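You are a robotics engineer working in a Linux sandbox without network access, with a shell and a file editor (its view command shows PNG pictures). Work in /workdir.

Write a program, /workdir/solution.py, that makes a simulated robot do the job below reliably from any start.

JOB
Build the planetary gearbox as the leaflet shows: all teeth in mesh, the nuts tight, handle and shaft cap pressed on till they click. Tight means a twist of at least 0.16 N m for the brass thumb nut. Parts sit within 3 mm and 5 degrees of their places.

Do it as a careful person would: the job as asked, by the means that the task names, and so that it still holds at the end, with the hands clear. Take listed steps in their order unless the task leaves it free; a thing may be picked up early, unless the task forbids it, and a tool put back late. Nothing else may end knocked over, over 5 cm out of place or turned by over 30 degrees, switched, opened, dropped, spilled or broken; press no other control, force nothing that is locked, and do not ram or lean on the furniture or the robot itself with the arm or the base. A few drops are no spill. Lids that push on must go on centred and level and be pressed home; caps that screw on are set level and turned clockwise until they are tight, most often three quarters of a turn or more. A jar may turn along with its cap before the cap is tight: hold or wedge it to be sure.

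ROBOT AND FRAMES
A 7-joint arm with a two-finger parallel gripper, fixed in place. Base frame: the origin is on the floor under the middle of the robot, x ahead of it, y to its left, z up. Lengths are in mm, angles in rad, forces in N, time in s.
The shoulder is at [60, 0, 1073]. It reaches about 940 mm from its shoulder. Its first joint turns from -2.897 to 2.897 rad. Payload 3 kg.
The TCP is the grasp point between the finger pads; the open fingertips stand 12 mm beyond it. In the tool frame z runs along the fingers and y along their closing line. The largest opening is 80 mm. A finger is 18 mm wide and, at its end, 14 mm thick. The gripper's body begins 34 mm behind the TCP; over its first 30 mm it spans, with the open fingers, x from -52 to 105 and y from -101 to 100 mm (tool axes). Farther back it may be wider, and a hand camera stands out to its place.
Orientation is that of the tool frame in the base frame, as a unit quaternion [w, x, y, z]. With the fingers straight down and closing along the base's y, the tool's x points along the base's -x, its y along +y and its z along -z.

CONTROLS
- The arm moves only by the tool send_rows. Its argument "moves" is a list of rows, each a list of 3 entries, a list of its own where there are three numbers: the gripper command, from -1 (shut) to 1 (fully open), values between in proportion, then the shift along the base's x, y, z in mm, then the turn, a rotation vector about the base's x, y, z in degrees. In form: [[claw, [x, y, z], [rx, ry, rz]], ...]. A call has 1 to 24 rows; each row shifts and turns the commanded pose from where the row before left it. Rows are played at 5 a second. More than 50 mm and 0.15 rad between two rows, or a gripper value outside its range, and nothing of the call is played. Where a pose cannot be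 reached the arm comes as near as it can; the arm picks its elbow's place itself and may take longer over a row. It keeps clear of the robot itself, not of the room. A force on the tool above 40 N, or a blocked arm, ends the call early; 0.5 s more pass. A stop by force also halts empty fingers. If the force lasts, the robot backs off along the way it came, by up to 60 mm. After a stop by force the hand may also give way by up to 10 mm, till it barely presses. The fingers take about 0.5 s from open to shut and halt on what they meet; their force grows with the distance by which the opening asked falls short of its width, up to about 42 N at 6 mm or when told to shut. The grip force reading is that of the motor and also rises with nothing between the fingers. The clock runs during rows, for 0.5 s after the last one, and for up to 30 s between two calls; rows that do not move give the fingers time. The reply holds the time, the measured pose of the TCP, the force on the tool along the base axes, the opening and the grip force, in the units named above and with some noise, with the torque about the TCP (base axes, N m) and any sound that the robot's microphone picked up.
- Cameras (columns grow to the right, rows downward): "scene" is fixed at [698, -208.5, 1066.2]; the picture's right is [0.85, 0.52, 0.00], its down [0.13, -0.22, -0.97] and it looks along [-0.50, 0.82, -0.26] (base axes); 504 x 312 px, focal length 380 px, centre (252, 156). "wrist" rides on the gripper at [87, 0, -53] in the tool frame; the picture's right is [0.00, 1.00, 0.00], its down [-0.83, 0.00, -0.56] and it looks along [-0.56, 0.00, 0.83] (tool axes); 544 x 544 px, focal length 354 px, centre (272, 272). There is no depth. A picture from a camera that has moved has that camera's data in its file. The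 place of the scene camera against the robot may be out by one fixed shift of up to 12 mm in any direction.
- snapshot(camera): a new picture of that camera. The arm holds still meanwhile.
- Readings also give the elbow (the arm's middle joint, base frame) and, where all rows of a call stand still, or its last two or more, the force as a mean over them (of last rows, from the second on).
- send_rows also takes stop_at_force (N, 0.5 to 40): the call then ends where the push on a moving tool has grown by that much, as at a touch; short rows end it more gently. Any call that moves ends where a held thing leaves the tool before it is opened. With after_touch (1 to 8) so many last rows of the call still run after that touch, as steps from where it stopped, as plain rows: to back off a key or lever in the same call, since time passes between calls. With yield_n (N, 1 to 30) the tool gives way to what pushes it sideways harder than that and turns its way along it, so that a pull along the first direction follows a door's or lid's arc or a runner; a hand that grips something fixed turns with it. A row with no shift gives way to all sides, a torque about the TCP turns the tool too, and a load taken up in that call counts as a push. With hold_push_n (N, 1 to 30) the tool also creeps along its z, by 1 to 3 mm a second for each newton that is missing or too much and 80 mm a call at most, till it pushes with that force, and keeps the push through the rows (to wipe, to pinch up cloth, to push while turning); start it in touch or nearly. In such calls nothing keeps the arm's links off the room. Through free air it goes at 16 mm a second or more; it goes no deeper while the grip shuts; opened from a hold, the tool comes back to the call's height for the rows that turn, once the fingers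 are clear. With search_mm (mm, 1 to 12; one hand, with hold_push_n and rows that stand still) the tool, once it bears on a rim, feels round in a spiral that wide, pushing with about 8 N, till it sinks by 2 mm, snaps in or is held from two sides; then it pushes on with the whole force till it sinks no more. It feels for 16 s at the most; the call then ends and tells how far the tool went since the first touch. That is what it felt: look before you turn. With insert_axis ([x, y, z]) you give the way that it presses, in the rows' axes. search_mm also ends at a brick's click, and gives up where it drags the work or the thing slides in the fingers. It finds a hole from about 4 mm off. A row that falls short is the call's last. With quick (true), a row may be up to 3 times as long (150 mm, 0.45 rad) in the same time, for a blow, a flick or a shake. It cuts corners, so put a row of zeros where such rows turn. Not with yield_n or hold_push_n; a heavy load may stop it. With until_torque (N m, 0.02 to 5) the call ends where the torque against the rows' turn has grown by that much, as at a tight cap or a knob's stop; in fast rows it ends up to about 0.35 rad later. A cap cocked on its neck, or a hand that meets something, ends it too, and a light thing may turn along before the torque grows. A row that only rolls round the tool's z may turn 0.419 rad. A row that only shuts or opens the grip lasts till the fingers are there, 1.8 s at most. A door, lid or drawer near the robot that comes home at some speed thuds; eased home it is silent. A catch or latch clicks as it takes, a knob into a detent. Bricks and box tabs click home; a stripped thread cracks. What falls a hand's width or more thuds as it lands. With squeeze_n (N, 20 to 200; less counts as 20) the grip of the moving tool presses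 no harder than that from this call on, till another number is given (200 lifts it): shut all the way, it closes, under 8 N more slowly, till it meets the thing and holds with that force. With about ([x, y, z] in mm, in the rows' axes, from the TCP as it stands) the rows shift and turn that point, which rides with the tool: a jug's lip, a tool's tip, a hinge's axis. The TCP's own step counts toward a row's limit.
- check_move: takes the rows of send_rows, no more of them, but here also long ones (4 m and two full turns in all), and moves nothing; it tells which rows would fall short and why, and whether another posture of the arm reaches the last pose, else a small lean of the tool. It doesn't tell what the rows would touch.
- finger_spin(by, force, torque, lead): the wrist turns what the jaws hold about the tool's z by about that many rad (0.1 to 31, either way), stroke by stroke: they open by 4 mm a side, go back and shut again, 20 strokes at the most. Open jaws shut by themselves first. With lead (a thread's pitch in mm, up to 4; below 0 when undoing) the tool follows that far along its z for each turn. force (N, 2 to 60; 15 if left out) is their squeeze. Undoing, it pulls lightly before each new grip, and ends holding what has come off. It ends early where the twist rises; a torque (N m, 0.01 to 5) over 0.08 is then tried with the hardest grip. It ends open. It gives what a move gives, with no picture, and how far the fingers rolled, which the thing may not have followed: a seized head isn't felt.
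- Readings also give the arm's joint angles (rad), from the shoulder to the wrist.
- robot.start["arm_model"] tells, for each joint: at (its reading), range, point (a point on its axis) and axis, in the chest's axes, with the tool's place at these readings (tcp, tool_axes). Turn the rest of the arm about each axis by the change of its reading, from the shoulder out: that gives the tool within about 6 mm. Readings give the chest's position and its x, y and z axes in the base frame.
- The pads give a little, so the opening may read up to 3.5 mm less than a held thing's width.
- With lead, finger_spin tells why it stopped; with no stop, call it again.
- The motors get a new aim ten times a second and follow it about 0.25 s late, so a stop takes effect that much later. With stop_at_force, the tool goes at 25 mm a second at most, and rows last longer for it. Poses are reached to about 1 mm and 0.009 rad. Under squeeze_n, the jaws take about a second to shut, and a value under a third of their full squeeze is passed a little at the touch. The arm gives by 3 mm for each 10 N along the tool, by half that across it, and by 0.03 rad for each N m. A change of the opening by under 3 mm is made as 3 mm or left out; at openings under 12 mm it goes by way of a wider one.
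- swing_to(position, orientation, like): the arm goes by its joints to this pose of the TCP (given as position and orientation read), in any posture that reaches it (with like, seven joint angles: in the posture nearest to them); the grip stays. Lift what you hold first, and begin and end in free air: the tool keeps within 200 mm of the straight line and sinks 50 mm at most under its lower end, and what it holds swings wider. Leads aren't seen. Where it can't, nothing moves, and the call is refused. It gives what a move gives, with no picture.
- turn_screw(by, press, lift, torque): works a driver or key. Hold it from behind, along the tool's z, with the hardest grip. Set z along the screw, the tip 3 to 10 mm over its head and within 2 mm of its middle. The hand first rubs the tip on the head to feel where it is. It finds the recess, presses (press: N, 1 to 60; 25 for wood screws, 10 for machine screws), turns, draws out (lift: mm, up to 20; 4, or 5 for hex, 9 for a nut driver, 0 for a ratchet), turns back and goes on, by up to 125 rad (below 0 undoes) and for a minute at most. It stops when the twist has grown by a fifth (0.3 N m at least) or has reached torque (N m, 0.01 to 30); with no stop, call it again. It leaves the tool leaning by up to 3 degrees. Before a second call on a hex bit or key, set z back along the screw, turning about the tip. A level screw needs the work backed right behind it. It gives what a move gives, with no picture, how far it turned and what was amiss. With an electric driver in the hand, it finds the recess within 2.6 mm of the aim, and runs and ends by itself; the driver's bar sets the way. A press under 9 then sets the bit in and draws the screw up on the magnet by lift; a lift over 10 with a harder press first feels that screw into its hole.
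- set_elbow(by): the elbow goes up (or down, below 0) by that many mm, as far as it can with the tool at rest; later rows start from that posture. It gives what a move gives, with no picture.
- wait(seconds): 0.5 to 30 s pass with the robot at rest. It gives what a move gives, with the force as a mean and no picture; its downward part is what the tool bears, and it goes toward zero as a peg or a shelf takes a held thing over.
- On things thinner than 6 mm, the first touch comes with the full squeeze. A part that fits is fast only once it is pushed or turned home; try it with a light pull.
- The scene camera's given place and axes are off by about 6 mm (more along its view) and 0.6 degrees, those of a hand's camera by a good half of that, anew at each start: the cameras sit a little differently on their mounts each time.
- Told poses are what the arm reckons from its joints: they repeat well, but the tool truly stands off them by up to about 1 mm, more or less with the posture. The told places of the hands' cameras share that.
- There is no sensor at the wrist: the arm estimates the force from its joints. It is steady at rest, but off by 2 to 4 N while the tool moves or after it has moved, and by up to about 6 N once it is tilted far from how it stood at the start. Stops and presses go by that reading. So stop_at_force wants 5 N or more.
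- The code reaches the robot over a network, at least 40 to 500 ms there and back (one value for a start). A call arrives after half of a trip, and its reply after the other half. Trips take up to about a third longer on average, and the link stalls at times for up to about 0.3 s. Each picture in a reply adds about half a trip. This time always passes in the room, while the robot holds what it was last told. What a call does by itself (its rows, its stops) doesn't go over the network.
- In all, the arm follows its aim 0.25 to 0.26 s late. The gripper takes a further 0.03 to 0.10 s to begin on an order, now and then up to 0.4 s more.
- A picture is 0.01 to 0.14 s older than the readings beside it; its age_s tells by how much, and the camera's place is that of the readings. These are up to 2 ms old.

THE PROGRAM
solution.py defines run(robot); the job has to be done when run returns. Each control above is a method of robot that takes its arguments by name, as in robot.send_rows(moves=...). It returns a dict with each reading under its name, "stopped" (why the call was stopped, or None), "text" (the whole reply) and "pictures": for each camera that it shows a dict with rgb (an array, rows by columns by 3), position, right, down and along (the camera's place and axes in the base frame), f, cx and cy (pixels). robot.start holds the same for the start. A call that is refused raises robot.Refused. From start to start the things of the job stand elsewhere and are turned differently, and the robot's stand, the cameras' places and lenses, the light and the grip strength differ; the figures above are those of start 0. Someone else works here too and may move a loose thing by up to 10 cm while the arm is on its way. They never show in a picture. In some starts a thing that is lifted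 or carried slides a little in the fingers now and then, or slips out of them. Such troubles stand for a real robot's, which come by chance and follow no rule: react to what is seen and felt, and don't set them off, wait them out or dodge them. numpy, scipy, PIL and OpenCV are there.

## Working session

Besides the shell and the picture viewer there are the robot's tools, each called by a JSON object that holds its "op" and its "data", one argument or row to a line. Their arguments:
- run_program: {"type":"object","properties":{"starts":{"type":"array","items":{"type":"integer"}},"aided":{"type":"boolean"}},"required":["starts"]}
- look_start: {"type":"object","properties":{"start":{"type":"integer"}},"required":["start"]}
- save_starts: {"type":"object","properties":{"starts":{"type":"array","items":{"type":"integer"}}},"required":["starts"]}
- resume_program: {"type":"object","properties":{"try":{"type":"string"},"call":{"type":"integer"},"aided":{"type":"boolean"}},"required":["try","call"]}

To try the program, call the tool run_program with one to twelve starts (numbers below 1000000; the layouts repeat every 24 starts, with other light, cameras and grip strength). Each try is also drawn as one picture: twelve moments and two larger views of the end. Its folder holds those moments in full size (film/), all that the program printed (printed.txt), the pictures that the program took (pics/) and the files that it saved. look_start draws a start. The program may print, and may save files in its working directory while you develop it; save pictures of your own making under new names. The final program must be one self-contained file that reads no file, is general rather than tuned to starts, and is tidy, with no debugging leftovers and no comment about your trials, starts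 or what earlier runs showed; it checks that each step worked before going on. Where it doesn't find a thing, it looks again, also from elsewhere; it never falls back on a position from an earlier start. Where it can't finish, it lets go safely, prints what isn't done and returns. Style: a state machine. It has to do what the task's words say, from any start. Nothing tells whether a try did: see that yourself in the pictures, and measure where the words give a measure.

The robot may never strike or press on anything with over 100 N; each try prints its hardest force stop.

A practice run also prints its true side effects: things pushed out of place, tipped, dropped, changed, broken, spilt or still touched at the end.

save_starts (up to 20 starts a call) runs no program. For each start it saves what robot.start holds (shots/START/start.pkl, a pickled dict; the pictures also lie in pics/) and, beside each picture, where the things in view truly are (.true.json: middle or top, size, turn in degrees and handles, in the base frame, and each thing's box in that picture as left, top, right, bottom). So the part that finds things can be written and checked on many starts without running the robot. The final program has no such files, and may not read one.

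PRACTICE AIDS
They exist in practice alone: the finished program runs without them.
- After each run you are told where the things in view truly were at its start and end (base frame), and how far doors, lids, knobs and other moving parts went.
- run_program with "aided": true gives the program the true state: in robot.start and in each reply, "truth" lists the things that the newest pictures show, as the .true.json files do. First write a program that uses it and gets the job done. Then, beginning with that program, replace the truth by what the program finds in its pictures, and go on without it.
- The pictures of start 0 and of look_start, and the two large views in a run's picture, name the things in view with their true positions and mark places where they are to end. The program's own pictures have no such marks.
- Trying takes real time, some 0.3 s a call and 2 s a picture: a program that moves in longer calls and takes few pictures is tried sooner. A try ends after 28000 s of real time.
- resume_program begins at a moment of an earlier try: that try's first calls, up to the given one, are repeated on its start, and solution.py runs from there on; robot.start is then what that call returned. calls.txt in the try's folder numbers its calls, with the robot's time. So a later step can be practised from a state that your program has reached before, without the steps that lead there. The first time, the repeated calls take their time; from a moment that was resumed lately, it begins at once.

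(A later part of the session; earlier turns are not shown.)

```bash
cd /workdir; sed -n 430,760p dev/m7_job.py
```

```text
            self.listen()
            self.check_grip()
        for force in (9, 13, 17):
            if np.linalg.norm(arm.pose[:3, 3] - touch[:3, 3]) < 6 and not self.fastened:
                arm.push(force, 1.2, -axis)
                self.listen()
                self.check_grip()
        arm.push(4, 1.6, -axis)
        view = arm.look()
        view.load = [(step.kind.shape, view.tool @ self.held)]
        box.measure([view])
        self.resight_held(view)
        aside, height, tilt = self.misfit(arm.pose @ self.held)
        note("STARTED", np.array([aside, height, tilt])); mark(view, "start", box.bodies() + [(step.kind.shape, view.tool @ self.held)])  # dev
        if not self.fastened and (height > step.depth - 3.2 or tilt > 12 and height > step.depth - 5):
            self.rock(0.55 * box.tip)
            return self.back_off
        self.held, self.started = None, True
        arm.grip(self.width + 10)
        arm.line(shift(18 * axis) @ arm.aim, 6)
        box.tip = 0.55 * box.tip
        return self.press

    def press(self):
        """Pushes the started part home with the fingertips."""
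        arm, box, step = self.arm, self.box, self.box.step
        shape, plan = step.kind.shape, self.pressing(arm.pose)
        if not plan:
            if shape is not BEARING:
                raise Stuck(f"the hand cannot press the {step.kind.name} home")
            self.turned = self.carrier_turn()
            return self.steer
        arm.opening, touch = PRESSED[shape], plan[1]
        self.go(shift(0, 0, step.depth + 18) @ box.seat(step) @ touch)
        pose, share = self.sight_on_seat([arm.look()])
        aside, height, tilt = self.misfit(pose)
        if share < LIKELY - 0.06 or aside > 2.8 or tilt > 20:
            self.last_seen = pose[:3, 3]
            return self.search
        for clearance in (9, 3, 0.5):
            arm.trim(box.seat(step) @ shift(0, 0, height + clearance) @ touch, 6, stop_at_force=12)
        self.rock(box.pressed_tip())
        seat = box.seat(step)
        self.seated_tool, self.last_held = seat @ touch, inverse(touch)
        for force in (23, 30, 30):
            arm.push(force, 2.4, -seat[:3, 2])
            self.listen()
            note("PRESSED", self.left(), self.fastened)  # dev
            if self.fastened or shape is BEARING and self.left() < 0.3:
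                break
        arm.push(4, 1.6, -seat[:3, 2])
        arm.line(shift((step.depth + 4) * seat[:3, 2]) @ arm.aim, 5)
        box.tip = 0.55 * box.tip
        return self.retreat

    def steer(self):
        """Takes the carrier by a pin or the crank by its arm, sets it level and turns it to where the next step needs it."""
        arm, box, turned = self.arm, self.box, self.turned
        step, width = (box.crank, 16) if box.crank in box.seated else (box.carrier, 7.7)
        self.setback(f"the {step.kind.name} does not stay where it is put")
        arm.opening, hold = width + 10.5, self.steering(step, width + 10.5, turned)
        before = box.seat(step) @ hold
        self.go(shift(0, 0, 28) @ before)
        if not box.measure([arm.look()]) or apart(before, box.seat(step) @ hold) > 12:
            self.refind_gearbox()
            return self.choose
        if all([arm.trim(box.seat(step) @ shift(0, 0, height) @ hold, 6, stop_at_force=8) for height in (13, 0)]):
            if np.linalg.norm(box.tip) > 2:
                arm.grip(0)
                self.rock(0 * UP)
            arm.grip(width + 4.3)
            if turned:
                angles = np.linspace(0, turned + np.copysign(3, turned), 2 + abs(turned) // 6)[1:]
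                arm.play([box.motion(box.tip, angle) @ arm.aim for angle in angles])
                box.angle += turned / step.ratio
        arm.grip(width + 10.5)
        arm.rise(40, 10)
        views = [arm.look()]
        box.measure(views)
        box.recount(views, self.started)
        return self.choose

    def release(self):
        self.held = None
        self.arm.grip(self.width + 6)
        return self.retreat

    def retreat(self):
        self.arm.rise(max(35, 92 - self.box.step.height - self.left()), 10)
        self.arm.grip(80)
        return self.check

    def check(self):
        """Makes sure by sight that the part sits in its place, and that it has clicked or is tight if it has to."""
        arm, box, step = self.arm, self.box, self.box.step
        views = [arm.look()]
        twist = yaw_of(inverse(box.seat(step)) @ self.seated_tool @ self.last_held)
        while True:
            pose, share = self.sight_on_seat(views, twist)
            clicked = self.fastened and step.kind.shape in PRESSED and self.is_started(pose) and self.misfit(pose)[1] < 3
            seen = share > LIKELY - 0.04 or share > 0.25 and colour_score(step.kind, pose[None], views)[0] > 0.3
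            if seen and (clicked or self.is_seated(pose)):
                if self.fastened or step.kind.shape not in (NUT, CAP, HANDLE):
                    return self.finish(pose)
                if self.started and self.misses > 0:
                    self.doubts.append(f"the {step.kind.name} is down, but was not felt or heard to be fast")
                    return self.finish(pose)
            if share > LIKELY and self.is_started(pose):
                self.setback("it does not go home")
                self.started, self.misses = True, self.misses + 1
                return self.choose
            if len(views) == 2:
                self.last_seen = pose[:3, 3]
                return self.search
            self.go(self.over(pose[:3, 3], 140, 50 if arm.posture(arm.pose)[3] < 0 else -50, 0, 0))
            views.append(arm.look())

    def finish(self, pose):
        self.box.add(pose)
        self.listen()
        self.part, self.started, self.fastened = None, False, False
        self.setbacks = self.misses = self.blocked = 0
        return self.choose

    def set_down(self):
        """Puts the held part on a free spot of a board, as upright as the hand can get it, to take it anew."""
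        arm, part = self.arm, self.part
        self.setback("it cannot be held in a way that fits")
        rest = self.resting(self.held, self.width, arm.pose[:3, 3])
        if not rest:
            raise Stuck(f"there is no place to put the {part.kind.name} down")
        self.put_down(rest[1])
        pose = rest[1] @ self.last_held
        self.last_seen = apply(pose, part.kind.shape.middle)
        if self.sag or tilt_of(tidied(part.kind, pose)) > 30:
            return self.search
        part.pose = level(tidied(part.kind, pose))
        part.pose[2, 3], part.failed = self.room.table + BOARD, []
        self.loose.append(part)
        return self.choose

    # --- States: the end ----------------------------------------------------------------------

    def inspect(self):
        """Looks the finished gearbox over from two sides, and goes back to a part that has come off or loose."""
        box = self.box
        views = self.look_from([self.over(box.foot[:3, 3], 165, roll, 0, 10) for roll in (-45, 45)])
        self.locate_gearbox(views)
        bodies, amiss = box.bodies(), []
        for k, step in enumerate(box.steps, 1):
            if step.height > 50:
                shape, seat = bodies[k]
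                pose, share = fit(shape, seat, views, [1, 1, 1, 1, 1, 2 if step.kind.period else 0.01], bodies[:k] + bodies[k + 1:], 4)
                error = difference(pose, seat)
                note("INSPECT", step.kind.name, error, share); mark(views[1], "inspect", bodies[::-1])  # dev
                if share < LIKELY or np.linalg.norm(error[:3]) > 2.5 or tilt_of(pose) > 5 or shape is CAP and self.popped:
                    amiss.append(step)
        for step in amiss:
            if step.kind.shape in SNUG and step not in self.redone:
                box.reopen(step)
                self.redone.append(step)
                self.started, self.popped = True, self.popped and step.kind.shape is not CAP
                return self.choose
        self.doubts += [f"the {step.kind.name} is not seen in its place at the end" for step in amiss]
        return self.withdraw

    def withdraw(self):
        """Puts down what is still in the fingers and takes the hand away."""
        arm = self.arm
        try:
            if self.held is not None:
                arm.rise(max(0, self.room.table + 95 - lowest(self.part.kind.shape, arm.pose @ self.held)), 5)
                rest = self.resting(self.held, self.width, arm.pose[:3, 3])
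                if rest:
                    self.put_down(rest[1])
        except (Dropped, Slipped):
            arm.grip(80)
        arm.rise(max(0, TABLE + 170 - arm.pose[2, 3]), 10)
        return self.report

    def report(self):
        box = self.box or Gearbox()
        left = [step.kind.name for step in box.steps[box.done:]]
        print("Not fitted: " + ", ".join(left) + "." if left else "All parts of the gearbox are fitted.")
        for doubt in self.doubts:
            print("Not made sure of:", doubt)

    # --- Seeing -------------------------------------------------------------------------------

    def feet_in(self, view, centre, radius, spread):
        """Rough poses of the foot that a view suggests, the likeliest first."""
        points = [p for p in propose(BASE, [view], centre, radius, [TABLE + 8]) if 300 < self.arm.range(p) < 880 and view.shows(p)]
        found = [best_of(FOOT, [shift(*p[:2], TABLE) @ turn("z", a) for a in range(0, 120, 10)], grid(spread, spread / 9), [view])
                 for p in points[:10]]
        return [pose for pose, _ in sorted(found, key=lambda item: -item[1])]

    def locate_gearbox(self, views):
        """Follows the gearbox in those views that show it, also if it was pushed aside."""
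        box = self.box
        views = nearest_views(views, box.foot[:3, 3], 2)
        if not views or box.measure(views):
            return
        for foot in self.feet_in(views[0], box.foot[:3, 3], 200, 9)[:2]:
            foot[2, 3] = self.room.table
            turns = [shift(foot[:3, 3] - box.foot[:3, 3]) @ box.foot @ turn("z", a) for a in range(-60, 60, 2)]
            foot, _ = best_of(FOOT, turns, grid(4, 1), views, [(s, shift(foot[:3, 3] - box.foot[:3, 3]) @ p) for s, p in box.bodies()[1:]])
            before, box.foot = box.foot, foot
            if box.measure(views):
                return
            box.foot = before

    def refind_gearbox(self):
        self.locate_gearbox(self.look_from([self.over(self.box.foot[:3, 3], 200, roll, -10, 40) for roll in (-40, 40)]))

    def detect(self, kind, views, centre, radius, heights, tumbled=False):
        """Adds to the loose parts those of a kind that the views show and that are not yet known."""
        wanted = kind.count - sum(item.kind is kind for item in self.loose + self.box.seated)
        known = self.box.bodies() + [(part.kind.shape, part.pose) for part in self.loose]
        taken = cloud([body for body in known if body[0] is not FOOT])
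        fixed = cloud([body for k, body in enumerate(known) if 0 < k <= self.box.done or body[0] is kind.shape])
        if kind.shape is HANDLE:
            views = [view.without(known[0], known[1:]) for view in views]
        found, tried = [], 0
        for point in propose(kind, views, centre, radius, heights):
            near = nearest_views(views, point)
            if (len(near) < 2 or self.room.covers(point) or self.arm.range(point) > 930 or not tumbled and apart(point, self.box.foot) < 95
                    or kind.period <= 60 and np.linalg.norm(taken - point, axis=1).min(initial=99) < 6):
                continue
            others = [body for body in known if apart(body[1], point) < body[0].radius + 110]
            pose, share = recognise(kind, near, point, others, tumbled)
            tried += 1
            share -= 0.12 * sum(np.linalg.norm(place - point) < 22 for place in self.missed)
            if share > LIKELY and self.can_rest(kind, pose, fixed if tumbled and share > SURE else taken):
                found.append((share, Part(kind, pose)))
            note("  seen", kind.name, point, share, pose is not None and (pose[:3, 3], round(tilt_of(pose)), self.can_rest(kind, pose, taken)))  # dev
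            if sum(share > 0.6 for share, _ in found) >= wanted or tried >= wanted + 6:
                break
        new = []
        for _, part in sorted(found, key=lambda item: -item[0]):
            if len(new) < wanted and all(np.linalg.norm(part.middle - other.middle) > 12 for other in new):
                new.append(part)
        self.loose += new
        note("DETECT", kind.name, [(p.pose[:3, 3], round(tilt_of(p.pose))) for p in new])  # dev
        return new

    def can_rest(self, kind, pose, taken):
        """Tells whether a pose is one that something supports, and no other part's place."""
        bottom, middle = lowest(kind.shape, pose), apply(pose, kind.shape.middle)
        distance, small = apart(middle, self.box.foot), kind.shape.radius < 25
        ground = self.room.ground(middle) if small else self.room.table
        low = self.room.table + 8 if distance < 88 - kind.shape.reach else ground - 4
        high = self.room.table + (95 if distance < 90 + kind.shape.radius else 30)
        sunk = FOOT.contains(apply(inverse(self.box.foot) @ shift(0, 0, 4) @ pose, kind.shape.cloud)).mean()
        return low < bottom < high and sunk < 0.2 and kind.shape.contains(apply(inverse(pose), taken)).sum() < 25

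    def neighbours(self, part):
        bodies = self.box.bodies() + [(other.kind.shape, other.pose) for other in self.loose if other is not part]
        return [body for body in bodies if apart(body[1], part.pose) < body[0].radius + 100]

    def resight(self, view):
        """Refines the pose of the part in work from near by. Tells whether it is still about there."""
        part, kind, others = self.part, self.part.kind, self.neighbours(self.part)
        self.last_seen = part.middle
        flat = tilt_of(part.pose) < 2.5
        pose, _ = best_of(kind.shape, [level(part.pose) if flat else part.pose], grid(5, 0.7), [view], others)
        tilt = 0.3 if flat else 4
        pose, share = fit(kind.shape, pose, [view], [2, 2, 1.5, tilt, tilt, 4 if kind.period or not flat else 0.01], others, 4)
        note("RESIGHT", difference(pose, part.pose), share, colour_score(kind, pose[None], [view])); mark(view, "hover", [(kind.shape, pose)])  # dev
        if share < LIKELY + 0.06:
            other, better = recognise(kind, [view], part.middle, others)
            if better > share + 0.08:
                pose, share, part.ends_known = other, better, kind.shape not in (CAP, HANDLE)
        part.pose = oriented(kind, pose, [view], others)
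        return share > LIKELY

    def resight_held(self, view):
        """Measures how the part sits in the fingers: as it was gripped, or else swivelled and slid along or across them."""
        kind, others, view.load = self.part.kind, self.box.bodies(), []
        across, spin = (1, 2) if kind.period else (0.3, 0.01)
        pose, share = fit(kind.shape, view.tool @ self.taken, [view], [across, 0.5, 1, 0.7, 1.5, spin], others, 5, view.tool)
        note("HELD", difference(inverse(view.tool) @ pose, self.taken), share)  # dev
        angles = np.linspace(-1, 1, 17) * (40 if kind.period <= 60 else 20)
        turns = [view.tool @ shift(0, 0, 7) @ turn("y", a) @ shift(0, 0, -7) @ self.taken for a in angles]
        taken = self.taken  # dev
        for reach, sigma, margin in ((0.7, 0.6, 0.05), (8.4, 3, 0.09)):
            if share < 0.7 - margin * 2:
                shifts = [(x, 0, z) for x in np.arange(-reach, reach + 0.1, 0.7) for z in np.arange(-8, 10.1, 0.6)]
                slid, _ = best_of(kind.shape, turns, np.array(shifts) @ view.tool[:3, :3].T, [view], others)
                slid, better = fit(kind.shape, slid, [view], [sigma, 0.5, 3, 1.5, 6, spin], others, 4, view.tool)
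                note("SLID", reach, difference(inverse(view.tool) @ slid, taken), better)  # dev
                if better > share + margin:
                    pose, share, self.taken = slid, better, inverse(view.tool) @ slid
        if share > 0.25:
            self.held = inverse(view.tool) @ pose
        view.load = [(kind.shape, view.tool @ self.held)]
        return share > 0.25

    def sight_on_seat(self, views, twist=0.0):
        """Measures the gearbox and the next part, somewhere on the way down to its seat. Gives its pose and the fit's share."""
        box, step = self.box, self.box.step
        shape, period = step.kind.shape, step.kind.period
        box.measure(views, [(shape, box.seat(step, twist))])
        turns = [box.seat(step, twist + a) for a in (range(-12, 13, 3) if period else [0])]
        pose, _ = best_of(shape, turns, np.outer(np.arange(-2, step.depth, 0.7), turns[0][:3, 2]), views, box.bodies())
        pose, share = fit(shape, pose, views, [0.4, 0.4, 1, 1.5, 1.5, 3 if period else 0.01], box.bodies(), 3)
        note("ON SEAT", difference(pose, box.seat(step, twist)), share); mark(views[-1], "check", box.bodies() + [(shape, pose)])  # dev
        return pose, share

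    def misfit(self, pose):
        """How far the next part stands aside from its seat's axis and above its seat, and its tilt."""
        error = inverse(self.box.seat(self.box.step)) @ tidied(self.box.step.kind, pose)
        return np.linalg.norm(error[:2, 3]), error[2, 3], tilt_of(error)

    def is_seated(self, pose):
        aside, height, tilt = self.misfit(pose)
        return aside < 2.2 and -3.5 < height < (1.3 if self.box.step.kind.shape in PRESSED else 2.2) and tilt < 4.5

    def is_started(self, pose):
        aside, height, tilt = self.misfit(pose)
        return self.box.step.kind.shape in SNUG and aside < 2.5 and -3.5 < height < self.box.step.depth - 1 and tilt < 15

    # --- Planning -----------------------------------------------------------------------------

    def obstacles(self, but=None):
        bodies = self.box.bodies() + [(part.kind.shape, part.pose) for part in self.loose if part is not but]
        return np.vstack([cloud(bodies), self.room.points])

    def reaches(self, tool, spare=3):
        length, roll = self.arm.slack(tool)
        return length > spare and roll > 14
```

```bash
cd /workdir; sed -n 760,1060p dev/m7_job.py
```

```text
    def strain(self, tool):
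        """A cost for poses that lean, or are near the end of the arm's reach or of the wrist's roll."""
        length, roll = self.arm.slack(tool)
        return (0.25 * tilt_of(tool @ FINGERS_DOWN) + 0.7 * max(0, 18 - length) + 0.2 * max(0, 40 - roll)
                + 0.02 * abs(self.arm.posture(tool)[3]))

    def plan(self, part):
        """The cheapest grasp on a part, as cost, pose of the tool, width and clearance. A tight one is the last resort."""
        return (self.cheapest(part, grasps(part.kind, part.pose), 13, (9, 5, 2))
                or self.cheapest(part, edge_grasps(part.kind, part.pose), 7, (2, 0.7)))

    def cheapest(self, part, candidates, clearance, margins):
        points, own = self.obstacles(part), apply(part.pose, part.kind.shape.cloud)
        points = points[np.abs(points[:, :2] - part.middle[:2]).max(1) < 300]
        options = [(self.strain(tool), tool, width) for tool, width in candidates
                   if self.reaches(tool) and self.reaches(shift(0, 0, 60) @ tool) and underside(tool, BODY_BOXES) > self.room.table + 1
                   and all(np.linalg.norm(difference(tool, failed) / [9, 9, 9, 25, 25, 25]) > 1 for failed in part.failed)]
        best, weighed = None, 0
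        for cost, tool, width in sorted(options, key=lambda option: option[0]):
            if best and (cost > best[0] or weighed > 48):
                break
            boxes = hand_boxes(width + clearance)
            if overlap(tool, boxes, points, margins[-1]) < 0 and overlap(tool, BODY_BOXES, np.vstack([own, points + 3 * UP]), 1) < 0:
                cost += 9 - next(margin for margin in margins if overlap(tool, boxes, points, margin) < 0)
                held = inverse(tool) @ part.pose
                onward = self.placing(held, width) or self.resting(held, width, part.middle, part)
                weighed += 1 if part.kind.period or tilt_of(part.pose) > 25 or not onward or onward[0] > 80 else 8
                if onward and (not best or cost + onward[0] < best[0]):
                    best = cost + onward[0], tool, width, clearance
        note("PLAN", part.kind.name, clearance, best and (round(best[0], 1), self.arm.posture(best[1])))  # dev
        return best

    def placing(self, held, width, near=None):
        """The cheapest way to seat a held part, as cost, twist and the height from which it has to slide down."""
        box, step = self.box, self.box.step
        if step.kind.shape is NUT and abs(apply(held, NUT.middle)[0]) > 1.5:
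            return None
        points = np.vstack([cloud(box.bodies()[:1 if step.kind.shape is BEARING else None]), self.room.leaflet])
        boxes, options = hand_boxes(width + (10 if step.kind.shape in PRESSED else 6)), []
        for twist, cost in box.twists():
            if near is not None and not step.kind.period:
                twist += wrap(yaw_of(inverse(box.seat(step)) @ near @ held), 15)
            tool = box.seat(step, twist) @ inverse(held)
            if tool[2, 2] < (-0.997 if step.kind.shape is NUT else -0.84) and self.reaches(tool, 0) and self.reaches(shift(0, 0, 70) @ tool, 0):
                if step.kind.shape is NUT:
                    cost += 0.1 * abs(self.arm.posture(tool)[3] - 75)
                if near is not None:
                    cost += 12 * (np.linalg.norm(difference(tool, near)[3:]) > 8)
                options.append((cost + self.strain(tool), twist, tool))
        best, most = None, (0.5 if near is None else 1.5) if step.kind.shape in SNUG else step.depth - 9
        for cost, twist, tool in sorted(options, key=lambda option: option[0]):
            if best and cost > best[0]:
                break
            if step.kind.shape is BEARING:
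                tool = box.motion(box.pressed_tip()) @ shift(0, 0, 6) @ tool
                cost += self.strain(tool) if self.reaches(tool, 6) else np.inf
            drop = max(0.0, overlap(tool, boxes, points, 3 if near is None else 2))
            cost += drop + 0.2 * max(0.0, overlap(tool, boxes, points, 7) - drop)
            if drop < most and cost < (best[0] if best else np.inf):
                best = cost, twist, drop
        return best

    def pressing(self, near=None, turned=0):
        """The cheapest way to press the next part home, as cost and the tool's pose on the seated part."""
        box, step = self.box, self.box.step
        shape = step.kind.shape
        points = np.vstack([cloud([body for body in box.bodies() if body[0] not in (CARRIER, BEARING)]), self.room.leaflet])
        options = []
        for yaw in range(0, 360, 10):
            touch = hand([0, 0, shape.top + FINGERTIP], yaw)
            tool = box.motion(box.pressed_tip(), turned) @ box.seat(step) @ touch
            if self.reaches(tool, 8) and self.reaches(shift(0, 0, 60) @ tool):
                away = 0 if near is None else abs(self.arm.posture(tool)[3] - self.arm.posture(near)[3])
                options.append((self.strain(tool) + 0.05 * away, touch, tool))
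        for cost, touch, tool in sorted(options, key=lambda option: option[0]):
            if overlap(tool, hand_boxes(PRESSED[shape] + 2), points, 4) < -2:
                return cost, touch
        return None

    def carrier_turn(self):
        """How far to turn the carrier: so that the next bearing can be pressed on, and at last as the leaflet shows it."""
        if self.box.step.kind.shape is not BEARING:
            turned = round(wrap(60 - self.box.angle, 120))
            return turned if abs(turned) > 8 and self.setbacks < 3 else 0
        best = None
        for turned in sorted(range(-180, 180, 15), key=abs):
            cost = 0.05 * abs(turned) + 4 * (turned != 0)
            plan = self.pressing(None, turned) if not best or cost + 3 < best[0] else None
            if plan and (not best or cost + plan[0] < best[0]):
                best = cost + plan[0], turned
        if not best:
            raise Stuck("the hand cannot press a bearing onto the carrier")
        return best[1]

    def freeing_turn(self, part):
        """How far to turn the carrier so that the hand gets at a part that has fallen under it."""
        angle = self.box.angle
        for turned in (25, -25, 50, -50):
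            self.box.angle = angle + turned
            plan, self.box.angle = self.plan(part), angle
            if plan:
                return turned
        return 0

    def steering(self, step, opening, turned):
        """The best pose of the tool on the carrier or the crank to turn it from, with a free pin or the arm between the fingers."""
        box, options = self.box, []
        fixed = [body for body in box.bodies() if body[0] in (FOOT, NUT, CAP)]
        points = np.vstack([cloud(fixed + [(part.kind.shape, part.pose) for part in self.loose]), self.room.leaflet])
        motions = [np.eye(4)] + [box.motion(0 * UP, angle) for angle in np.linspace(0, turned, 7)]
        if step is box.crank:
            ways = itertools.product([0], [(26, 0, 1.5)], (0, 180), (0, 10, -10))
        else:
            ways = itertools.product(THIRDS, [(PIN_RADIUS, 0, 16.5)], (0, 180, 25, -25, 155, 205), (0, 10, -10))
        for angle, point, yaw, lean in ways:
            hold = turn("z", angle) @ hand(point, yaw, lean) @ shift(0, 0, -FINGERTIP)
            tools = [motion @ box.seat(step) @ hold for motion in motions]
            rolls = [self.arm.posture(tool)[3] for tool in tools]
            if all(self.reaches(tool) for tool in tools) and np.abs(np.diff(rolls)).max() < 90:
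                busy = 50 * (box.step.kind.shape is BEARING and angle == box.step.angle and self.started)
                options.append((max(map(self.strain, tools)) + 4 * (yaw % 180 > 0) + 0.2 * abs(lean) + busy, hold, tools))
        for _, hold, tools in sorted(options, key=lambda option: option[0]):
            if all(overlap(tool, hand_boxes(opening), points, 3) < 0 for tool in tools):
                return hold
        raise Stuck(f"the hand cannot get at the {step.kind.name}")

    def resting(self, held, width, near, part=None):
        """The cheapest way to put a held part down on a board, as cost and pose of the tool."""
        arm, room, kind = self.arm, self.room, (part or self.part).kind
        points = np.vstack([self.obstacles(part), room.boards + 2.5 * UP])
        tall = cKDTree(points[points[:, 2] > room.table + BOARD + 1][:, :2])
        ranges = np.linalg.norm(room.spots[:, :2] - arm.shoulder[:2], axis=1)
        costs = (np.linalg.norm(room.spots[:, :2] - near[:2], axis=1) + 2 * np.abs(ranges - 560)
                 - 4 * np.minimum(room.room, kind.shape.radius + 25))
        free = tall.query(room.spots[:, :2])[0] > min(kind.shape.radius + 22, 60)
        spots = []
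        for spot in room.spots[free][np.argsort(costs[free])]:
            if len(spots) < 3 and all(apart(spot, other) > 50 for other in spots):
                spots.append(spot)
        options = []
        for spot, lean in itertools.product(spots, (0, 8, -8, 15, -15, 20, 24, 28, -22, -30, -38, -45, -50)):
            tilt = tilt_of(tidied(kind, hand(spot, 0, lean) @ held))
            for roll in range(-90, 181, 45):
                tool = hand(spot, arm.bearing(spot) + roll, lean)
                middle = apply(tool @ held, kind.shape.middle)
                tool = shift(*(spot - middle)[:2], spot[2] - lowest(kind.shape, tool @ held)) @ tool
                options.append((tilt + 0.3 * self.strain(tool), tool))
        best = None
        for cost, tool in sorted(options, key=lambda option: option[0]):
            if best and cost > best[0]:
                break
            if (self.reaches(tool) and self.reaches(shift(0, 0, 60) @ tool)
                    and tall.query(apply(tool @ held, kind.shape.cloud[::5])[:, :2])[0].min() > 5):
                drop = max(0.0, overlap(tool, hand_boxes(width + 13), points, 3),
                           room.table + BOARD + 1 - underside(tool, hand_boxes(20)))
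                if drop < 8 and (not best or cost + 2 * drop < best[0]):
                    best = cost + 2 * drop, shift(0, 0, drop) @ tool
        return best and (best[0] + 80, best[1])

    def free_roll(self, tool, opening, limit):
        """How far toward a limit the tool can roll from a pose, within the wrist's range and clear of everything."""
        points, boxes, sign = self.obstacles(), hand_boxes(opening), np.sign(limit)
        points = points[np.linalg.norm(points[:, :2] - tool[:2, 3], axis=1) > 14]
        spare = 150 + sign * (self.arm.posture(tool)[3] - 45)
        angles = sign * np.linspace(0, np.clip(spare, 0, abs(limit)), 16)
        return float(next((a for a, b in zip(angles, angles[1:]) if overlap(tool @ turn("z", b), boxes, points, 3) > -1), angles[-1]))

    def rolled(self, tool):
        """The same pose rolled by up to a quarter turn, for a look from the side."""
        now = self.arm.posture(self.arm.pose)[3] - self.arm.posture(tool)[3]
        angles = [self.free_roll(tool, max(self.arm.opening, self.width) + 8, limit) for limit in (80, -80)]
        angle = max(angles, key=lambda a: abs(a) - 0.1 * abs(a + now))
        return tool @ turn("z", angle)

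    def grasp_now(self, before):
        """The planned grasp, carried along from the part's earlier pose to its present one."""
        return self.part.pose @ inverse(before) @ self.grasp

    def over(self, point, height, roll, lean, back):
        """A pose for looking at a point, at a height over the table and short of the point."""
        arm = self.arm
        bearing = arm.bearing(point)
        return arm.within_reach(hand(arm.around(max(arm.range(point) - back, 380), bearing, TABLE + height), bearing + roll, lean))

    @staticmethod
    def aimed(point, distance, yaw, lean):
        """The pose of the tool whose camera looks straight at a point."""
        return hand(point, yaw, lean) @ shift(-apply(NOMINAL_MOUNT, [0, 0, distance]))

    # --- Moving -------------------------------------------------------------------------------

    def go(self, goal):
        if not self.travel(goal):
            raise Stuck("the arm does not get where it should")

    def look_from(self, stands):
        """Takes a picture from each of those poses that the arm gets to."""
        return [self.arm.look() for stand in stands if self.travel(stand)]

    def travel(self, goal):
        """Travels to a pose, as low as the hand and what it holds stay well clear of everything. Tells whether it got there."""
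        arm = self.arm
        for _ in range(3):
            route = arm.route(arm.aim, goal)
            if self.held is not None:
                route = [shift(0, 0, min(arm.aim[2, 3], goal[2, 3]) - tool[2, 3]) @ tool for tool in route]
            rises = np.array([self.headroom(tool) for tool in route])
            heights = ndimage.maximum_filter1d(np.array([tool[2, 3] for tool in route]) + rises, 3)
            corners = [arm.within_reach(shift(0, 0, max(0, height - tool[2, 3])) @ tool, 0) for tool, height in zip(route, heights)]
            if apart(arm.aim, goal) < 3 and len(route) == 2:
                corners = []
            arrived = arm.follow(corners + [goal])
            self.check_grip()
            if arrived:
                return True
            arm.rise(30, 10)
        return False

    def headroom(self, tool):
        """How far a pose on the way has to be raised."""
        if not self.room:
            return 0.0
        boxes = hand_boxes(max(self.arm.gap, self.arm.opening))
        if self.held is not None:
            boxes = np.vstack([boxes, box_round(self.part.kind.shape, shift(0, 0, self.sag) @ self.held)])
        floor = self.room.table + BOARD + 8 + max([24] + [part.kind.shape.top for part in self.loose])
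        if apart(tool, self.box.foot) < 105 + (self.part.kind.shape.radius * 2 if self.held is not None else 45):
            floor = self.room.table + 94
        return max(0.0, floor - underside(tool, boxes), overlap(tool, boxes, self.obstacles(), 12) + 6)

    def sweep(self, rows):
        """Takes pictures along arcs round the shoulder, each given by range, lean and lengths from the foot."""
        arm, centre, stands = self.arm, self.box.foot[:3, 3], []
        for beyond, lean, lengths in rows:
            distance = np.clip(arm.range(centre) + beyond, 380, 770)
            bearings = arm.bearing(centre) + np.degrees(np.array(lengths) / distance)
            stands += [arm.within_reach(hand(arm.around(distance, a, TABLE + 220), a, lean)) for a in bearings]
        return self.look_from(stands)

    def left(self):
        """How far the tool still is above the pose in which the part is seated."""
        return self.arm.pose[2, 3] - self.seated_tool[2, 3]

    def descend(self, height, stride, force):
        if self.left() > height + 0.3:
            self.arm.trim(shift(0, 0, height) @ self.seated_tool, stride, stop_at_force=force)
            self.check_grip()

    def probe(self, moves, height, enough, stride, force):
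        """Descends to a height as aimed, and then under each of the moves, until the tool is low enough. Tells whether it is."""
        goal = self.seated_tool
        self.descend(height, stride, force)
        for move in moves:
            if self.left() >= enough:
                self.arm.rise(2)
                self.seated_tool = move @ goal
                self.arm.trim(shift(0, 0, self.left() + 1) @ self.seated_tool)
                self.descend(height, stride, force)
        return self.left() < enough

    def rock(self, tip):
        """Moves the tool along with the carrier, from its present tip to another."""
        arm, box = self.arm, self.box
        if np.linalg.norm(tip - box.tip) > 0.5:
            arm.play([box.motion(between) @ arm.aim for between in np.linspace(box.tip, tip, 7)[1:]])
            box.tip = tip

    def put_down(self, tool):
        arm = self.arm
        self.go(shift(0, 0, 12 + self.sag) @ tool)
        arm.trim(shift(0, 0, -1) @ tool, 2, stop_at_force=6)
        self.held = None
        arm.grip(self.width + 13)
        arm.rise(45, 10)

    def check_grip(self):
        if self.held is not None:
            self.last_held = self.held
            if self.arm.gap < 3 or "left the tool" in (self.arm.reply["stopped"] or ""):
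                raise Dropped
            if abs(self.arm.gap - self.gripped) > 4:
                raise Slipped

    def listen(self):
        """Notes what has been heard: the cap and the handle snap as they take, and the cap pops if it comes off."""
        sounds, self.arm.sounds = self.arm.sounds, ""
        self.fastened |= self.box.step.kind.shape in (CAP, HANDLE) and ("snap" in sounds or "click" in sounds)
        self.popped |= "pop" in sounds

    def setback(self, reason):
        self.setbacks += 1
        note("SETBACK", reason)  # dev
        if self.setbacks > 14:
            raise Stuck(f"{self.box.step.kind.name}: {reason}")


def run(robot):
    Job(robot).run()
```

```bash
cd /workdir; cat dev/m6_plan.py; cat dev/m3_parts.py
```

```text
# ----------------------------------------------------------------------------------------------
# The gearbox: the leaflet's steps, and where everything on the foot now stands.
# ----------------------------------------------------------------------------------------------

class Step:
    """A part's seat in the foot's frame. Entry is the height at which the part first meets what it goes onto.

    The seat lies at a radius and an angle from the axis, counted from the host part if it rides on one.
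    The part's own turn is its phase, and ratio times the carrier's angle.
    """

    def __init__(self, name, height, entry, radius=0.0, angle=0.0, host=None, ratio=0, phase=0.0):
        self.kind, self.height, self.entry = KINDS[name], height, entry
        self.radius, self.angle, self.host, self.ratio, self.phase = radius, angle, host, ratio, phase

    @property
    def depth(self):
        return self.entry - self.height


class Gearbox:
    """The foot and the parts that are seated on it.

    The carrier is loose on the shaft. Its tip points to the side that is down and is as long as the tilt.
    The crank is loose on the hexagon. Its wobble is the shift and the tilt by which it stands off its seat.
    """

    def __init__(self, foot=np.eye(4)):
        self.foot, self.table = foot, foot[2, 3]
        self.angle, self.tip, self.wobble, self.done = 60.0, np.zeros(3), np.zeros(5), 0
        self.carrier = Step("carrier", 20, 86, ratio=1)
        self.sun = Step("sun", 26, 86, ratio=4, phase=30)
        self.crank = Step("crank", 63.8, 76, ratio=4)
        self.steps = [
            Step("collar", 12, 86), self.carrier,
            *(Step("bearing", 26, 44, PIN_RADIUS, a, self.carrier) for a in THIRDS),
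            Step("ring", 26, 73),
            *(Step("planet", 26, 44, PIN_RADIUS, a, self.carrier, -2, 15) for a in THIRDS),
            self.sun,
            *(Step("sleeve", 40, 73, POST_RADIUS, a) for a in THIRDS),
            Step("bridge", 54, 76),
            *(Step("nut", 62, 73, POST_RADIUS, a) for a in THIRDS),
            self.crank, Step("cap", 76.8, 86), Step("handle", 74, 87.5, CRANK_RADIUS, 0, self.crank)]

    @property
    def step(self):
        return self.steps[min(self.done, len(self.steps) - 1)]

    @property
    def seated(self):
        return self.steps[:self.done]

    def seat(self, step, twist=0.0):
        host = step.host.phase + step.host.ratio * self.angle if step.host else 0
        base = self.rocked(self.tip) if self.carrier in (step, step.host) else self.foot
        if self.crank in (step, step.host):
            base = base @ shift(0, 0, 69) @ nudge(np.r_[self.wobble, 0]) @ shift(0, 0, -69)
        return base @ shift(polar(step.radius, step.angle + host, step.height)) @ turn("z", step.phase + step.ratio * self.angle + twist)

    def rocked(self, tip):
        """The foot's frame, rocked over the collar's edge as the carrier is at a tip."""
        pivot = 11 * tip / max(np.linalg.norm(tip), 1) + 24 * UP
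        return self.foot @ shift(pivot) @ nudge(np.r_[0, 0, 0, np.cross(UP, tip)]) @ shift(-pivot)

    def motion(self, tip, turned=0.0):
        """What moves all that rides on the carrier when it takes another tip and turns."""
        return self.foot @ turn("z", turned) @ inverse(self.foot) @ self.rocked(tip) @ inverse(self.rocked(self.tip))

    def pressed_tip(self):
        """The carrier's tip while the next part is pushed on: under a bearing, its arm lies on the foot."""
        return polar(13.2, self.angle + self.step.angle) if self.step.kind.shape is BEARING else self.tip

    def twists(self):
        """The turns at which the next part fits its seat, each with a cost where it differs from the leaflet's picture."""
        step = self.step
        if step is self.carrier:
            return [(twist, 25 * (twist % 120 > 0)) for twist in range(0, 360, 30)]
        if step is self.sun:
            return [(twist, 3 * (twist % 60 > 0)) for twist in range(0, 360, 30)]
        if step is self.crank:
            step.phase = self.sun.phase
            return [(twist, 0.15 * abs(self.crank_offset(twist))) for twist in range(0, 360, 60)]
        return [(twist, 0) for twist in range(0, 360, step.kind.period or 15)]

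    def crank_offset(self, twist=0.0):
        """The angle from the nearest arm of the bridge to the crank's pin."""
        return wrap(self.crank.phase + self.crank.ratio * self.angle + twist, 120)

    def bodies(self):
        return [(FOOT, self.foot)] + [(step.kind.shape, self.seat(step)) for step in self.seated]

    def add(self, pose):
        """Notes that the next part is seated, at this pose."""
        step = self.step
        twist = yaw_of(inverse(self.seat(step)) @ pose)
        if step is self.carrier:
            self.angle += wrap(twist, 120)
        elif step.ratio:
            step.phase += twist
        if step is self.sun:
            self.tip = 0 * UP
        self.done += 1

    def reopen(self, step):
        """Makes a step that was taken for done the next one again."""
        self.steps.remove(step)
        self.done -= 1
        self.steps.insert(self.done, step)

    @property
    def state(self):
        return self.foot, self.angle, self.tip, self.wobble, [(step, step.phase) for step in self.steps]

    @state.setter
    def state(self, state):
        self.foot, self.angle, self.tip, self.wobble, phases = state
        for step, phase in phases:
            step.phase = phase

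    def measure(self, views, others=()):
        """Fits the foot and what turns on it to the views, searching wider if need be. Tells whether they were found."""
        before = self.state
        if np.linalg.norm(self.tip) > 2:
            self._take_best([(self.angle + a, size * unit(self.tip), self.crank.phase) for a in (-3, 0, 3) for size in range(0, 15, 2)],
                            (CARRIER,), views, others)
        fits = [(self._fit(views, others), self.state)]
        if fits[0][0] < 0.44:
            self.state = before
            self._find_turns(views, others)
            fits.append((self._fit(views, others) - 0.02, self.state))
        share, state = max(fits, key=lambda item: item[0])
        self.state = state if share > 0.3 else before
        return share > 0.3

    def recount(self, views, begun):
        """Makes sure which of the carrier's pins are the ones that bear their part already."""
        step = self.step
        taken = [other.angle for other in self.steps[:self.done + begun] if other.kind is step.kind]
        if step.host is self.carrier and 0 < len(taken) < 3:
            others = [body for body in self.bodies() if body[0] is not step.kind.shape]
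            pins = {other.angle: evidence(step.kind.shape, self.seat(other), views, others) for other in self.steps if other.kind is step.kind}
            note("PINS", taken, {a: round(v) for a, v in pins.items()})  # dev
            self.angle += wrap(max(THIRDS, key=lambda third: sum(pins[(a + third) % 360] for a in taken) - 25 * (third > 0)))

    def measure_hexagon(self, views):
        """Finds the turn of the sun from its hexagon alone."""
        others = [body for body in self.bodies() if body[0] is not SUN]
        pose, _ = best_of(HEXAGON, [self.seat(self.sun, a) for a in range(-30, 30, 3)], grid(0.5, 0.5), views, others)
        pose, share = fit(HEXAGON, pose, views, [0.3, 0.3, 0.3, 0.1, 0.1, 3], others, 3)
        note("HEXAGON", difference(pose, self.seat(self.sun)), share); mark(views[-1], "hex", others + [(HEXAGON, pose)])  # dev
        if share > 0.27:
            self.sun.phase += yaw_of(inverse(self.seat(self.sun)) @ pose)

    def _fit(self, views, others):
        """Gives the share of the turning parts' edges that was found. Once the sun is in, the gears only hide things."""
        closed = self.sun in self.seated
        shown = [step for step in self.seated if not closed or not (step.ratio or step.host) or step is self.crank]
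        gears = [step for step in shown if step.ratio and step is not self.carrier]
        others = [*others, *((step.kind.shape, self.seat(step)) for step in self.seated if step not in shown)]
        foot, angle, tip, wobble = shift(0, 0, self.table - self.foot[2, 3]) @ self.foot, self.angle, self.tip, 0.7 * self.wobble
        phases, cranked = [step.phase for step in gears], self.crank in shown

        def bodies(value):
            self.foot, self.angle, self.tip = moved(foot, value[:6]), angle + value[6], tip + np.r_[value[7:9], 0]
            self.wobble = wobble + value[-5:] * cranked
            for step, phase, change in zip(gears, phases, value[9:]):
                step.phase = phase + change
            return [(FOOT, self.foot)] + [(step.kind.shape, self.seat(step)) for step in shown]
        sigma = ([1.5, 1.5, 0.15, 0.02, 0.02, 0.7] + ([0.001] * 3 if closed else [2, 1, 1]) + [3] * len(gears)
                 + [0.4, 0.4, 0.7, 1.5, 1.5] * cranked)
        value, shares, counts = fit_bodies(bodies, sigma, views, others, 6, 350)
        turning = [k + 1 for k, step in enumerate(shown) if step.ratio and counts[k + 1] > 60]
        bodies(value)
        note("BOX", value.round(2), shares.round(2), "angle", round(self.angle, 1), "tip", self.tip)  # dev
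        return min(shares[0], np.average(shares[turning], weights=counts[turning]) if turning else 1)

    def _find_turns(self, views, others):
        """Looks over a wider range for the foot's place, the carrier's turn and tip and the crank's turn."""
        turns = [self.foot @ turn("z", a) for a in range(-6, 7, 2)]
        self.foot, _ = best_of(FOOT, turns, grid(8, 1), views, [*self.bodies()[1:], *others])
        if self.carrier in self.seated and self.sun not in self.seated:
            tips = [polar(size, a) for size in (3.5, 7.5) for a in range(0, 360, 30)]
            self._take_best([(self.angle + a, 0 * UP, self.crank.phase) for a in range(-60, 60, 2)]
                            + [(self.angle + a, tip, self.crank.phase) for a in (-4, 0, 4) for tip in tips], (CARRIER, PLANET), views, others)
        if self.crank in self.seated:
            self._take_best([(self.angle, self.tip, self.crank.phase + a) for a in range(-180, 180, 3)], (CRANK,), views, others)

    def _take_best(self, turns, shapes, views, others):
        """Takes that carrier's angle, tip and crank's phase of those offered at which the shapes show best."""
        def score(offer):
            self.angle, self.tip, self.crank.phase = offer
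            bodies = self.bodies()
            return sum(scan(shape, [pose], grid(0.6, 0.6), views, [*bodies[:k], *bodies[k + 1:], *others])
                       for k, (shape, pose) in enumerate(bodies) if shape in shapes).max()
        score(max(turns, key=score))


# ----------------------------------------------------------------------------------------------
# Room for the hand.
# ----------------------------------------------------------------------------------------------

BODY_BOXES = np.array([
    [(-20, -101, -48), (20, 101, -32)], [(-32, -101, -140), (32, 101, -48)], [(-53, -30, -140), (-30, 30, -41)],
    [(70, -18, -140), (110, 18, -36)], [(0, -18, -140), (70, 18, -62)], [(-60, -60, -300), (60, 60, -140)]], float)


def finger_boxes(opening):
    """The fingers as boxes in the tool frame, each from its low corner to its high one."""
    half, boxes = opening / 2, []
    for width, thickness, z0, z1 in ((9, 14, -6, FINGERTIP), (10.5, 22, -18, -6), (10.5, 32, -34, -18)):
        boxes += [[(-width, half, z0), (width, half + thickness, z1)], [(-width, -half - thickness, z0), (width, -half, z1)]]
    return np.array(boxes, float)


def hand_boxes(opening):
    return np.vstack([BODY_BOXES, finger_boxes(opening)])


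def box_round(shape, pose):
    points = apply(pose, shape.cloud)
    return np.array([[points.min(0), points.max(0)]])


def underside(tool, boxes):
    """The height of the boxes' lowest corner."""
    return float(tool[2, 3] + np.minimum(boxes[:, 0] * tool[2, :3], boxes[:, 1] * tool[2, :3]).sum(1).min())


def overlap(tool, boxes, points, margin):
    """How far the tool has to rise for its boxes, widened by a margin, to stand above all the points."""
    points = points[(points[:, 2] > underside(tool, boxes) - 25) & (np.abs(points[:, :2] - tool[:2, 3]).max(1) < 280)]
    local, up = apply(inverse(tool), points), tool[2, :3] + 1e-9
    worst = -25.0
    for low, high in boxes:
        a, b = (low - [margin, margin, 0] - local) / up, (high + [margin, margin, 0] - local) / up
        enter, leave = np.minimum(a, b).max(1), np.maximum(a, b).min(1)
        worst = max(worst, np.max(-enter[enter < leave], initial=worst))
    return float(worst)


def cloud(bodies):
    return np.vstack([np.zeros((0, 3))] + [apply(pose, shape.cloud) for shape, pose in bodies])


def grasps(kind, pose, spare=()):
    """Poses of the tool that hold a part, each with the part's width there."""
    for (point, yaw, width), lean in itertools.product([*kind.grips, *spare], (0, 8, -8, 15, -15, 22, -22, -30)):
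        tool = pose @ shift(0, 0, 9 * abs(np.sin(np.radians(lean)))) @ hand(point, yaw, lean) @ shift(0, 0, -FINGERTIP)
        if tool[2, 2] < -0.8 and abs(tool[2, 1]) < 0.35:
            yield tool, width
    if kind.period <= 60 and tilt_of(pose) > 25:
        yield from lying_grasps(kind.shape, pose)


def lying_grasps(shape, pose):
    """Grasps on a round part that lies on its side or its head: across its axis, or else by its two ends."""
    heading, ways = bearing_of(pose[:3, 2]), []
    for height in shape.top * np.array([0.5, 0.65]):
        band = shape.cloud[np.abs(shape.cloud[:, 2] - height) < 11]
        headings = range(0, 360, 20) if tilt_of(pose) > 165 else (heading, heading + 180)
        ways += [(height, yaw, 2 * np.hypot(band[:, 0], band[:, 1]).max()) for yaw in headings]
    if abs(tilt_of(pose) - 90) < 12:
        ways += [(shape.top / 2, heading + side, shape.top) for side in (90, -90)]
    for (height, yaw, width), lean in itertools.product(ways, (-49, -44, -38, -25, -12, 0, 15, 23)):
        point = apply(pose, [0, 0, height])
        tool = hand(point, yaw, lean) @ shift(0, 0, -4)
        tool = shift(0, 0, max(0, lowest(shape, pose) + 1.5 - underside(tool, finger_boxes(20)))) @ tool
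        x, _, z = apply(inverse(tool), point)
        if abs(x) < 7.5 and z < 10.5:
            yield tool, width


def edge_grasps(kind, pose):
    """More grasps, also with the part near an edge of the pads, for where room is short."""
    for (tool, width), (across, back) in itertools.product(grasps(kind, pose, kind.spare), ((0, 0), (4.5, 0), (-4.5, 0), (0, -3))):
        tool = tool @ shift(across, 0, back)
        if underside(tool, finger_boxes(20)) > lowest(kind.shape, pose) - 0.5:
            yield tool, width


# ----------------------------------------------------------------------------------------------
# The parts, each in its own frame: z from its underside, x along its first arm, lug or tooth.
# ----------------------------------------------------------------------------------------------

THIRDS = (0, 120, 240)
POST_RADIUS, PIN_RADIUS, CRANK_RADIUS = 74.0, 36.0, 40.0
TEETH = toothed(12, [(13.1, 1.6), (17, 1.8), (20.85, 0.5)])


def rod(diameter, bottom, top, centre=(0, 0)):
    return circle(diameter, centre), bottom, top


def rods(diameter, bottom, top, radius):
    return [rod(diameter, bottom, top, polar(radius, angle)) for angle in THIRDS]


def spokes(length, bottom, top):
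    return [(rotated(box(0, length, -7.9, 7.9), angle), bottom, top) for angle in THIRDS]


def hexagon(across, bottom, top):
    return rotated(circle(across / np.cos(np.pi / 6), corners=6), 30), bottom, top


FOOT = Shape([rod(175.6, 1.5, 12), rod(7.63, 12, 85.9), *rods(15.6, 12, 25.8, POST_RADIUS),
              *rods(7.63, 25.8, 60.4, POST_RADIUS), *rods(5.9, 60.4, 72.3, POST_RADIUS)], spacing=1.5)
COLLAR = Shape([rod(21.8, 0.2, 7.8)], [rod(8.7, 0.2, 7.8)], spacing=0.7)
CARRIER = Shape([rod(25.6, 0.2, 5.8), *spokes(43.8, 0.2, 5.8), *rods(7.65, 5.8, 23.3, PIN_RADIUS)], [rod(8.3, 0.2, 5.8)])
BEARING = Shape([rod(21.8, 0.1, 6.9)], [rod(8.5, 0.1, 6.9)], spacing=0.7,
                marks=[(circle(d), z, facing) for d in (11.2, 18.4) for z, facing in ((0.1, -1), (6.9, 1))])
RING = Shape([rod(131.6, 0.15, 13.85), *rods(21.6, 0.15, 13.85, POST_RADIUS)],
             [(toothed(36, [(51.8, 3.9), (57, 2.0)], 5), 0.15, 13.85), *rods(9.8, 0.15, 13.85, POST_RADIUS)])
PLANET = Shape([(TEETH, 0.3, 11.8), rod(28.3, 0.3, 12.9), rod(19.55, 12.9, 23.3)],
               [rod(22.4, 0.3, 7), rod(9.8, 7, 23.3)], spacing=0.8)
SUN = Shape([(TEETH, 0.2, 12.4), rod(28.3, 0.2, 13.4), rod(20, 13.4, 37.2), hexagon(15, 37.2, 49.3)],
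            [rod(8.4, 0.2, 49.3)], spacing=0.8)
HEXAGON = Shape([hexagon(15, 37.2, 49.3)], [rod(8.4, 37.2, 49.3)], spacing=0.6)
SLEEVE = Shape([rod(15.85, 0.1, 13.9)], [rod(8.35, 0.1, 13.9)], spacing=0.7)
BRIDGE = Shape([rod(37.5, 0.25, 7.75), *spokes(POST_RADIUS, 0.25, 7.75), *rods(21.7, 0.25, 7.75, POST_RADIUS)],
               [rod(22.5, 0.25, 7.75), *rods(9.8, 0.25, 7.75, POST_RADIUS)])
NUT = Shape([rod(15, 0.1, 2.8), rod(23.2, 2.8, 12.8)], [rod(6.6, 0.1, 12.8)], spacing=0.7)
CRANK = Shape([rod(26.9, 0.1, 10), (box(-34.7, 48.75, -7.9, 7.9), 0.1, 10), rod(28.2, 0.1, 14.5, (-34.7, 0)),
               rod(6.9, 10, 23.2, (CRANK_RADIUS, 0))], [hexagon(15.7, 0.1, 10)])
CAP = Shape([rod(17.65, 0.1, 12.3)], [rod(8, 0.1, 10)], spacing=0.7)
HANDLE = Shape([rod(17.5, 0.1, 21.8), rod(14.5, 21.8, 23.7)], [rod(7.5, 0.1, 14)], spacing=0.7)

FINGER = Shape([(box(-9.3, 9.3, -0.3, 14.5), -6.5, 12.3)]
               + [(box(-10.5, 10.5, 7.5 + 2.2 * k, 16 + 2 * k), -9.5 - 3 * k, -6.5 - 3 * k) for k in range(12)], spacing=2)
FINGER_LINES = (((9.1, 1.5, 9.75), (9.1, 11.5, 9.75)), ((-9.1, 1.5, -5.15), (-9.1, 6.5, -5.15)),
                ((9.1, 9.38, 8.25), (9.1, 9.49, -3.65)), ((9.1, 14.15, 8.25), (9.1, 14.28, -3.65)))


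def finger_places(gap):
    return [turn("z", side) @ shift(0, gap / 2, 0) for side in (0, 180)]


def finger_edges(gap):
    """Points on the fingers' edges that the hand camera sees, and their directions (tool frame)."""
    point = np.vstack([np.linspace(a, b, 16) for a, b in FINGER_LINES]) + [0, gap / 2, 0]
    tangent = np.vstack([np.tile(unit(np.subtract(b, a)), (16, 1)) for a, b in FINGER_LINES])
    return np.vstack([point, point * [1, -1, 1]]), np.vstack([tangent, tangent * [1, -1, 1]])


def ramp(value, low, high):
    return np.clip((value - low) / (high - low), 0, 1)


def tinted(hue, strength, width=13.0):
    """A paint: how well a picture's hue, saturation and brightness agree with a colour."""
    return lambda h, s, b: np.exp(-0.5 * (wrap(h - hue) / width) ** 4) * ramp(s, 0.45 * strength, strength)


def grey(dark, dim, bright, glaring):
    return lambda h, s, b: ramp(s, 0.26, 0.12) * ramp(b, dark, dim) * ramp(b, glaring, bright)


def brass(h, s, b):
    """Polished brass is yellow, or white where it mirrors a lamp."""
    return np.maximum(tinted(-80, 0.7, 17)(h, s - 0.45 * ramp(s, 0.7, 0.4) * s, b), ramp(b, 0.9, 1.0))


def teeth(h, s, b):
    """The ring gear is as grey as the table, so it is told by the ripple of its teeth."""
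    def blurred(image, sigma):
        return cv2.GaussianBlur(image.astype(np.float32), (0, 0), sigma)
    ripple = blurred(np.abs(blurred(np.clip(b, -2, 0.6), 1) - blurred(np.clip(b, -2, 0.6), 3)), 2)
    return ramp(ripple, 0.01, 0.09) * ramp(blurred(grey(-1.6, -0.6, 0.45, 0.9)(h, s, b), 3), 0.1, 0.4)


def round_grips(height, width):
    return [((0, 0, height), yaw, width) for yaw in range(0, 360, 15)]


def arm_grips(height, radii):
    return [(polar(r, a, height), a + side, 16) for r in radii for a in THIRDS for side in (0, 180)]


SIGHTS = np.array([polar(np.sqrt(1 - z * z), 137.5 * k, z) for k, z in enumerate(np.linspace(-0.995, 0.995, 200))])


class Kind:
    """A sort of part: how it looks, after what turn it looks the same, and where it can be held."""

    def __init__(self, name, shape, paint, period=0, grips=(), count=1, reversible=False, painted=None, spare=(), blur=2.2):
        self.name, self.shape, self.paint, self.period = name, shape, paint, period
        self.grips, self.spare, self.count, self.reversible = grips, spare, count, reversible
        self.painted, self.blur = painted(shape.skin) if painted else 1.0, blur
        self.template = self._template()

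    @functools.lru_cache(maxsize=None)
    def outlook(self, index):
        """As seen along one of the SIGHTS: points on the painted faces that show, and points just outside the contour."""
        shape, sight, chance = self.shape, SIGHTS[index], np.random.default_rng(0)

        def clear(points, weights, count, back):
            points = points[chance.choice(len(points), count, p=weights / weights.sum())]
            hidden = shape.meets(points - back * sight, np.tile(sight, (count, 1)))
            return np.resize(points[~hidden] if not hidden.all() else points, (80, 3))
        facing = (np.maximum(shape.outward @ sight, 0) + 1e-6) * self.painted
        contour = (shape.first @ sight) * (shape.second @ sight) <= 0
        across = np.cross(shape.tangent, sight)[contour]
        outside = unit(across) * np.sign(np.sum(across * (shape.first + shape.second)[contour], 1))[:, None]
        return np.array([clear(shape.skin + 0.4 * shape.outward, facing, 110, 0),
                         clear(shape.point[contour] + self.blur * outside, np.linalg.norm(across, axis=1), 160, 2 * shape.reach)], np.float32)

    def _template(self):
        """The part from above, averaged over all turns and less its mean, on a 2 mm grid."""
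        line = np.arange(-int(self.shape.radius / 2) - 4, int(self.shape.radius / 2) + 5) * 2.0
        radius = np.hypot(*np.meshgrid(line, line))
        rings = np.arange(0, line[-1] + 1)
        points = np.array([[polar(r, a, self.shape.bottom + 3) for a in range(0, 360, 3)] for r in rings])
        cover = np.interp(radius, rings, self.shape.contains(points).mean(1))
        inside = (radius <= line[-1]) & (radius >= line[-1] - 20 if self.shape is FOOT else True)
        template = (cover - cover[inside].mean()) * inside
        return (template / np.sum(template * cover)).astype(np.float32)


KINDS = {kind.name: kind for kind in (
    Kind("carrier", CARRIER, tinted(-83, 0.85), 120, arm_grips(1, (29,)), painted=lambda p: p[:, 2] < 6),
    Kind("crank", CRANK, tinted(-5, 0.6), 360, [((0, 0, 1.5), yaw, 27) for yaw in (0, 180)], spare=[
        *(((25, 0, 1.5), yaw, 16) for yaw in (0, 180)), *(((-34.7, 0, 4), yaw, 28) for yaw in (0, 180))]),
    Kind("bridge", BRIDGE, tinted(130, 0.4, 16), 120, arm_grips(0.5, (31, 50)), reversible=True),
    Kind("ring", RING, teeth, 120, reversible=True, painted=lambda p: np.hypot(p[:, 0], p[:, 1]) < 57.5, blur=7, grips=[
        (polar(58.6, a + b, 2), a + b + side, 14.5) for a in THIRDS for b in range(25, 100, 10) for side in (90, -90)]),
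    Kind("planet", PLANET, tinted(-45, 0.65), 30, round_grips(14.5, 20), 3),
    Kind("sun", SUN, tinted(180, 0.45, 16), 60, round_grips(26, 20)),
    Kind("collar", COLLAR, tinted(60, 0.4, 18), 0, round_grips(1.5, 22), reversible=True),
    Kind("cap", CAP, tinted(-146, 0.55), 0, round_grips(3, 18)),
    Kind("nut", NUT, brass, 0, round_grips(3.5, 24), 3),
    Kind("bearing", BEARING, tinted(-8, 0.45, 16), 0, round_grips(0, 22), 3, True,
         lambda p: np.abs(np.hypot(p[:, 0], p[:, 1]) - 7.4) < 1.4),
    Kind("sleeve", SLEEVE, grey(-0.9, 0.45, 2, 3), 0, round_grips(3, 16), 3, True),
    Kind("handle", HANDLE, grey(-9, -8, -0.9, -0.4), 0, round_grips(9, 18)))}
BASE = Kind("foot", FOOT, lambda h, s, b: ramp(b, 0.8, -2.2), 120)
CLOTH = tinted(180, 0.3, 25)


def wood(h, s, b):
    return tinted(-60, 0.26, 16)(h, s, b) * ramp(s, 0.6, 0.48)
```

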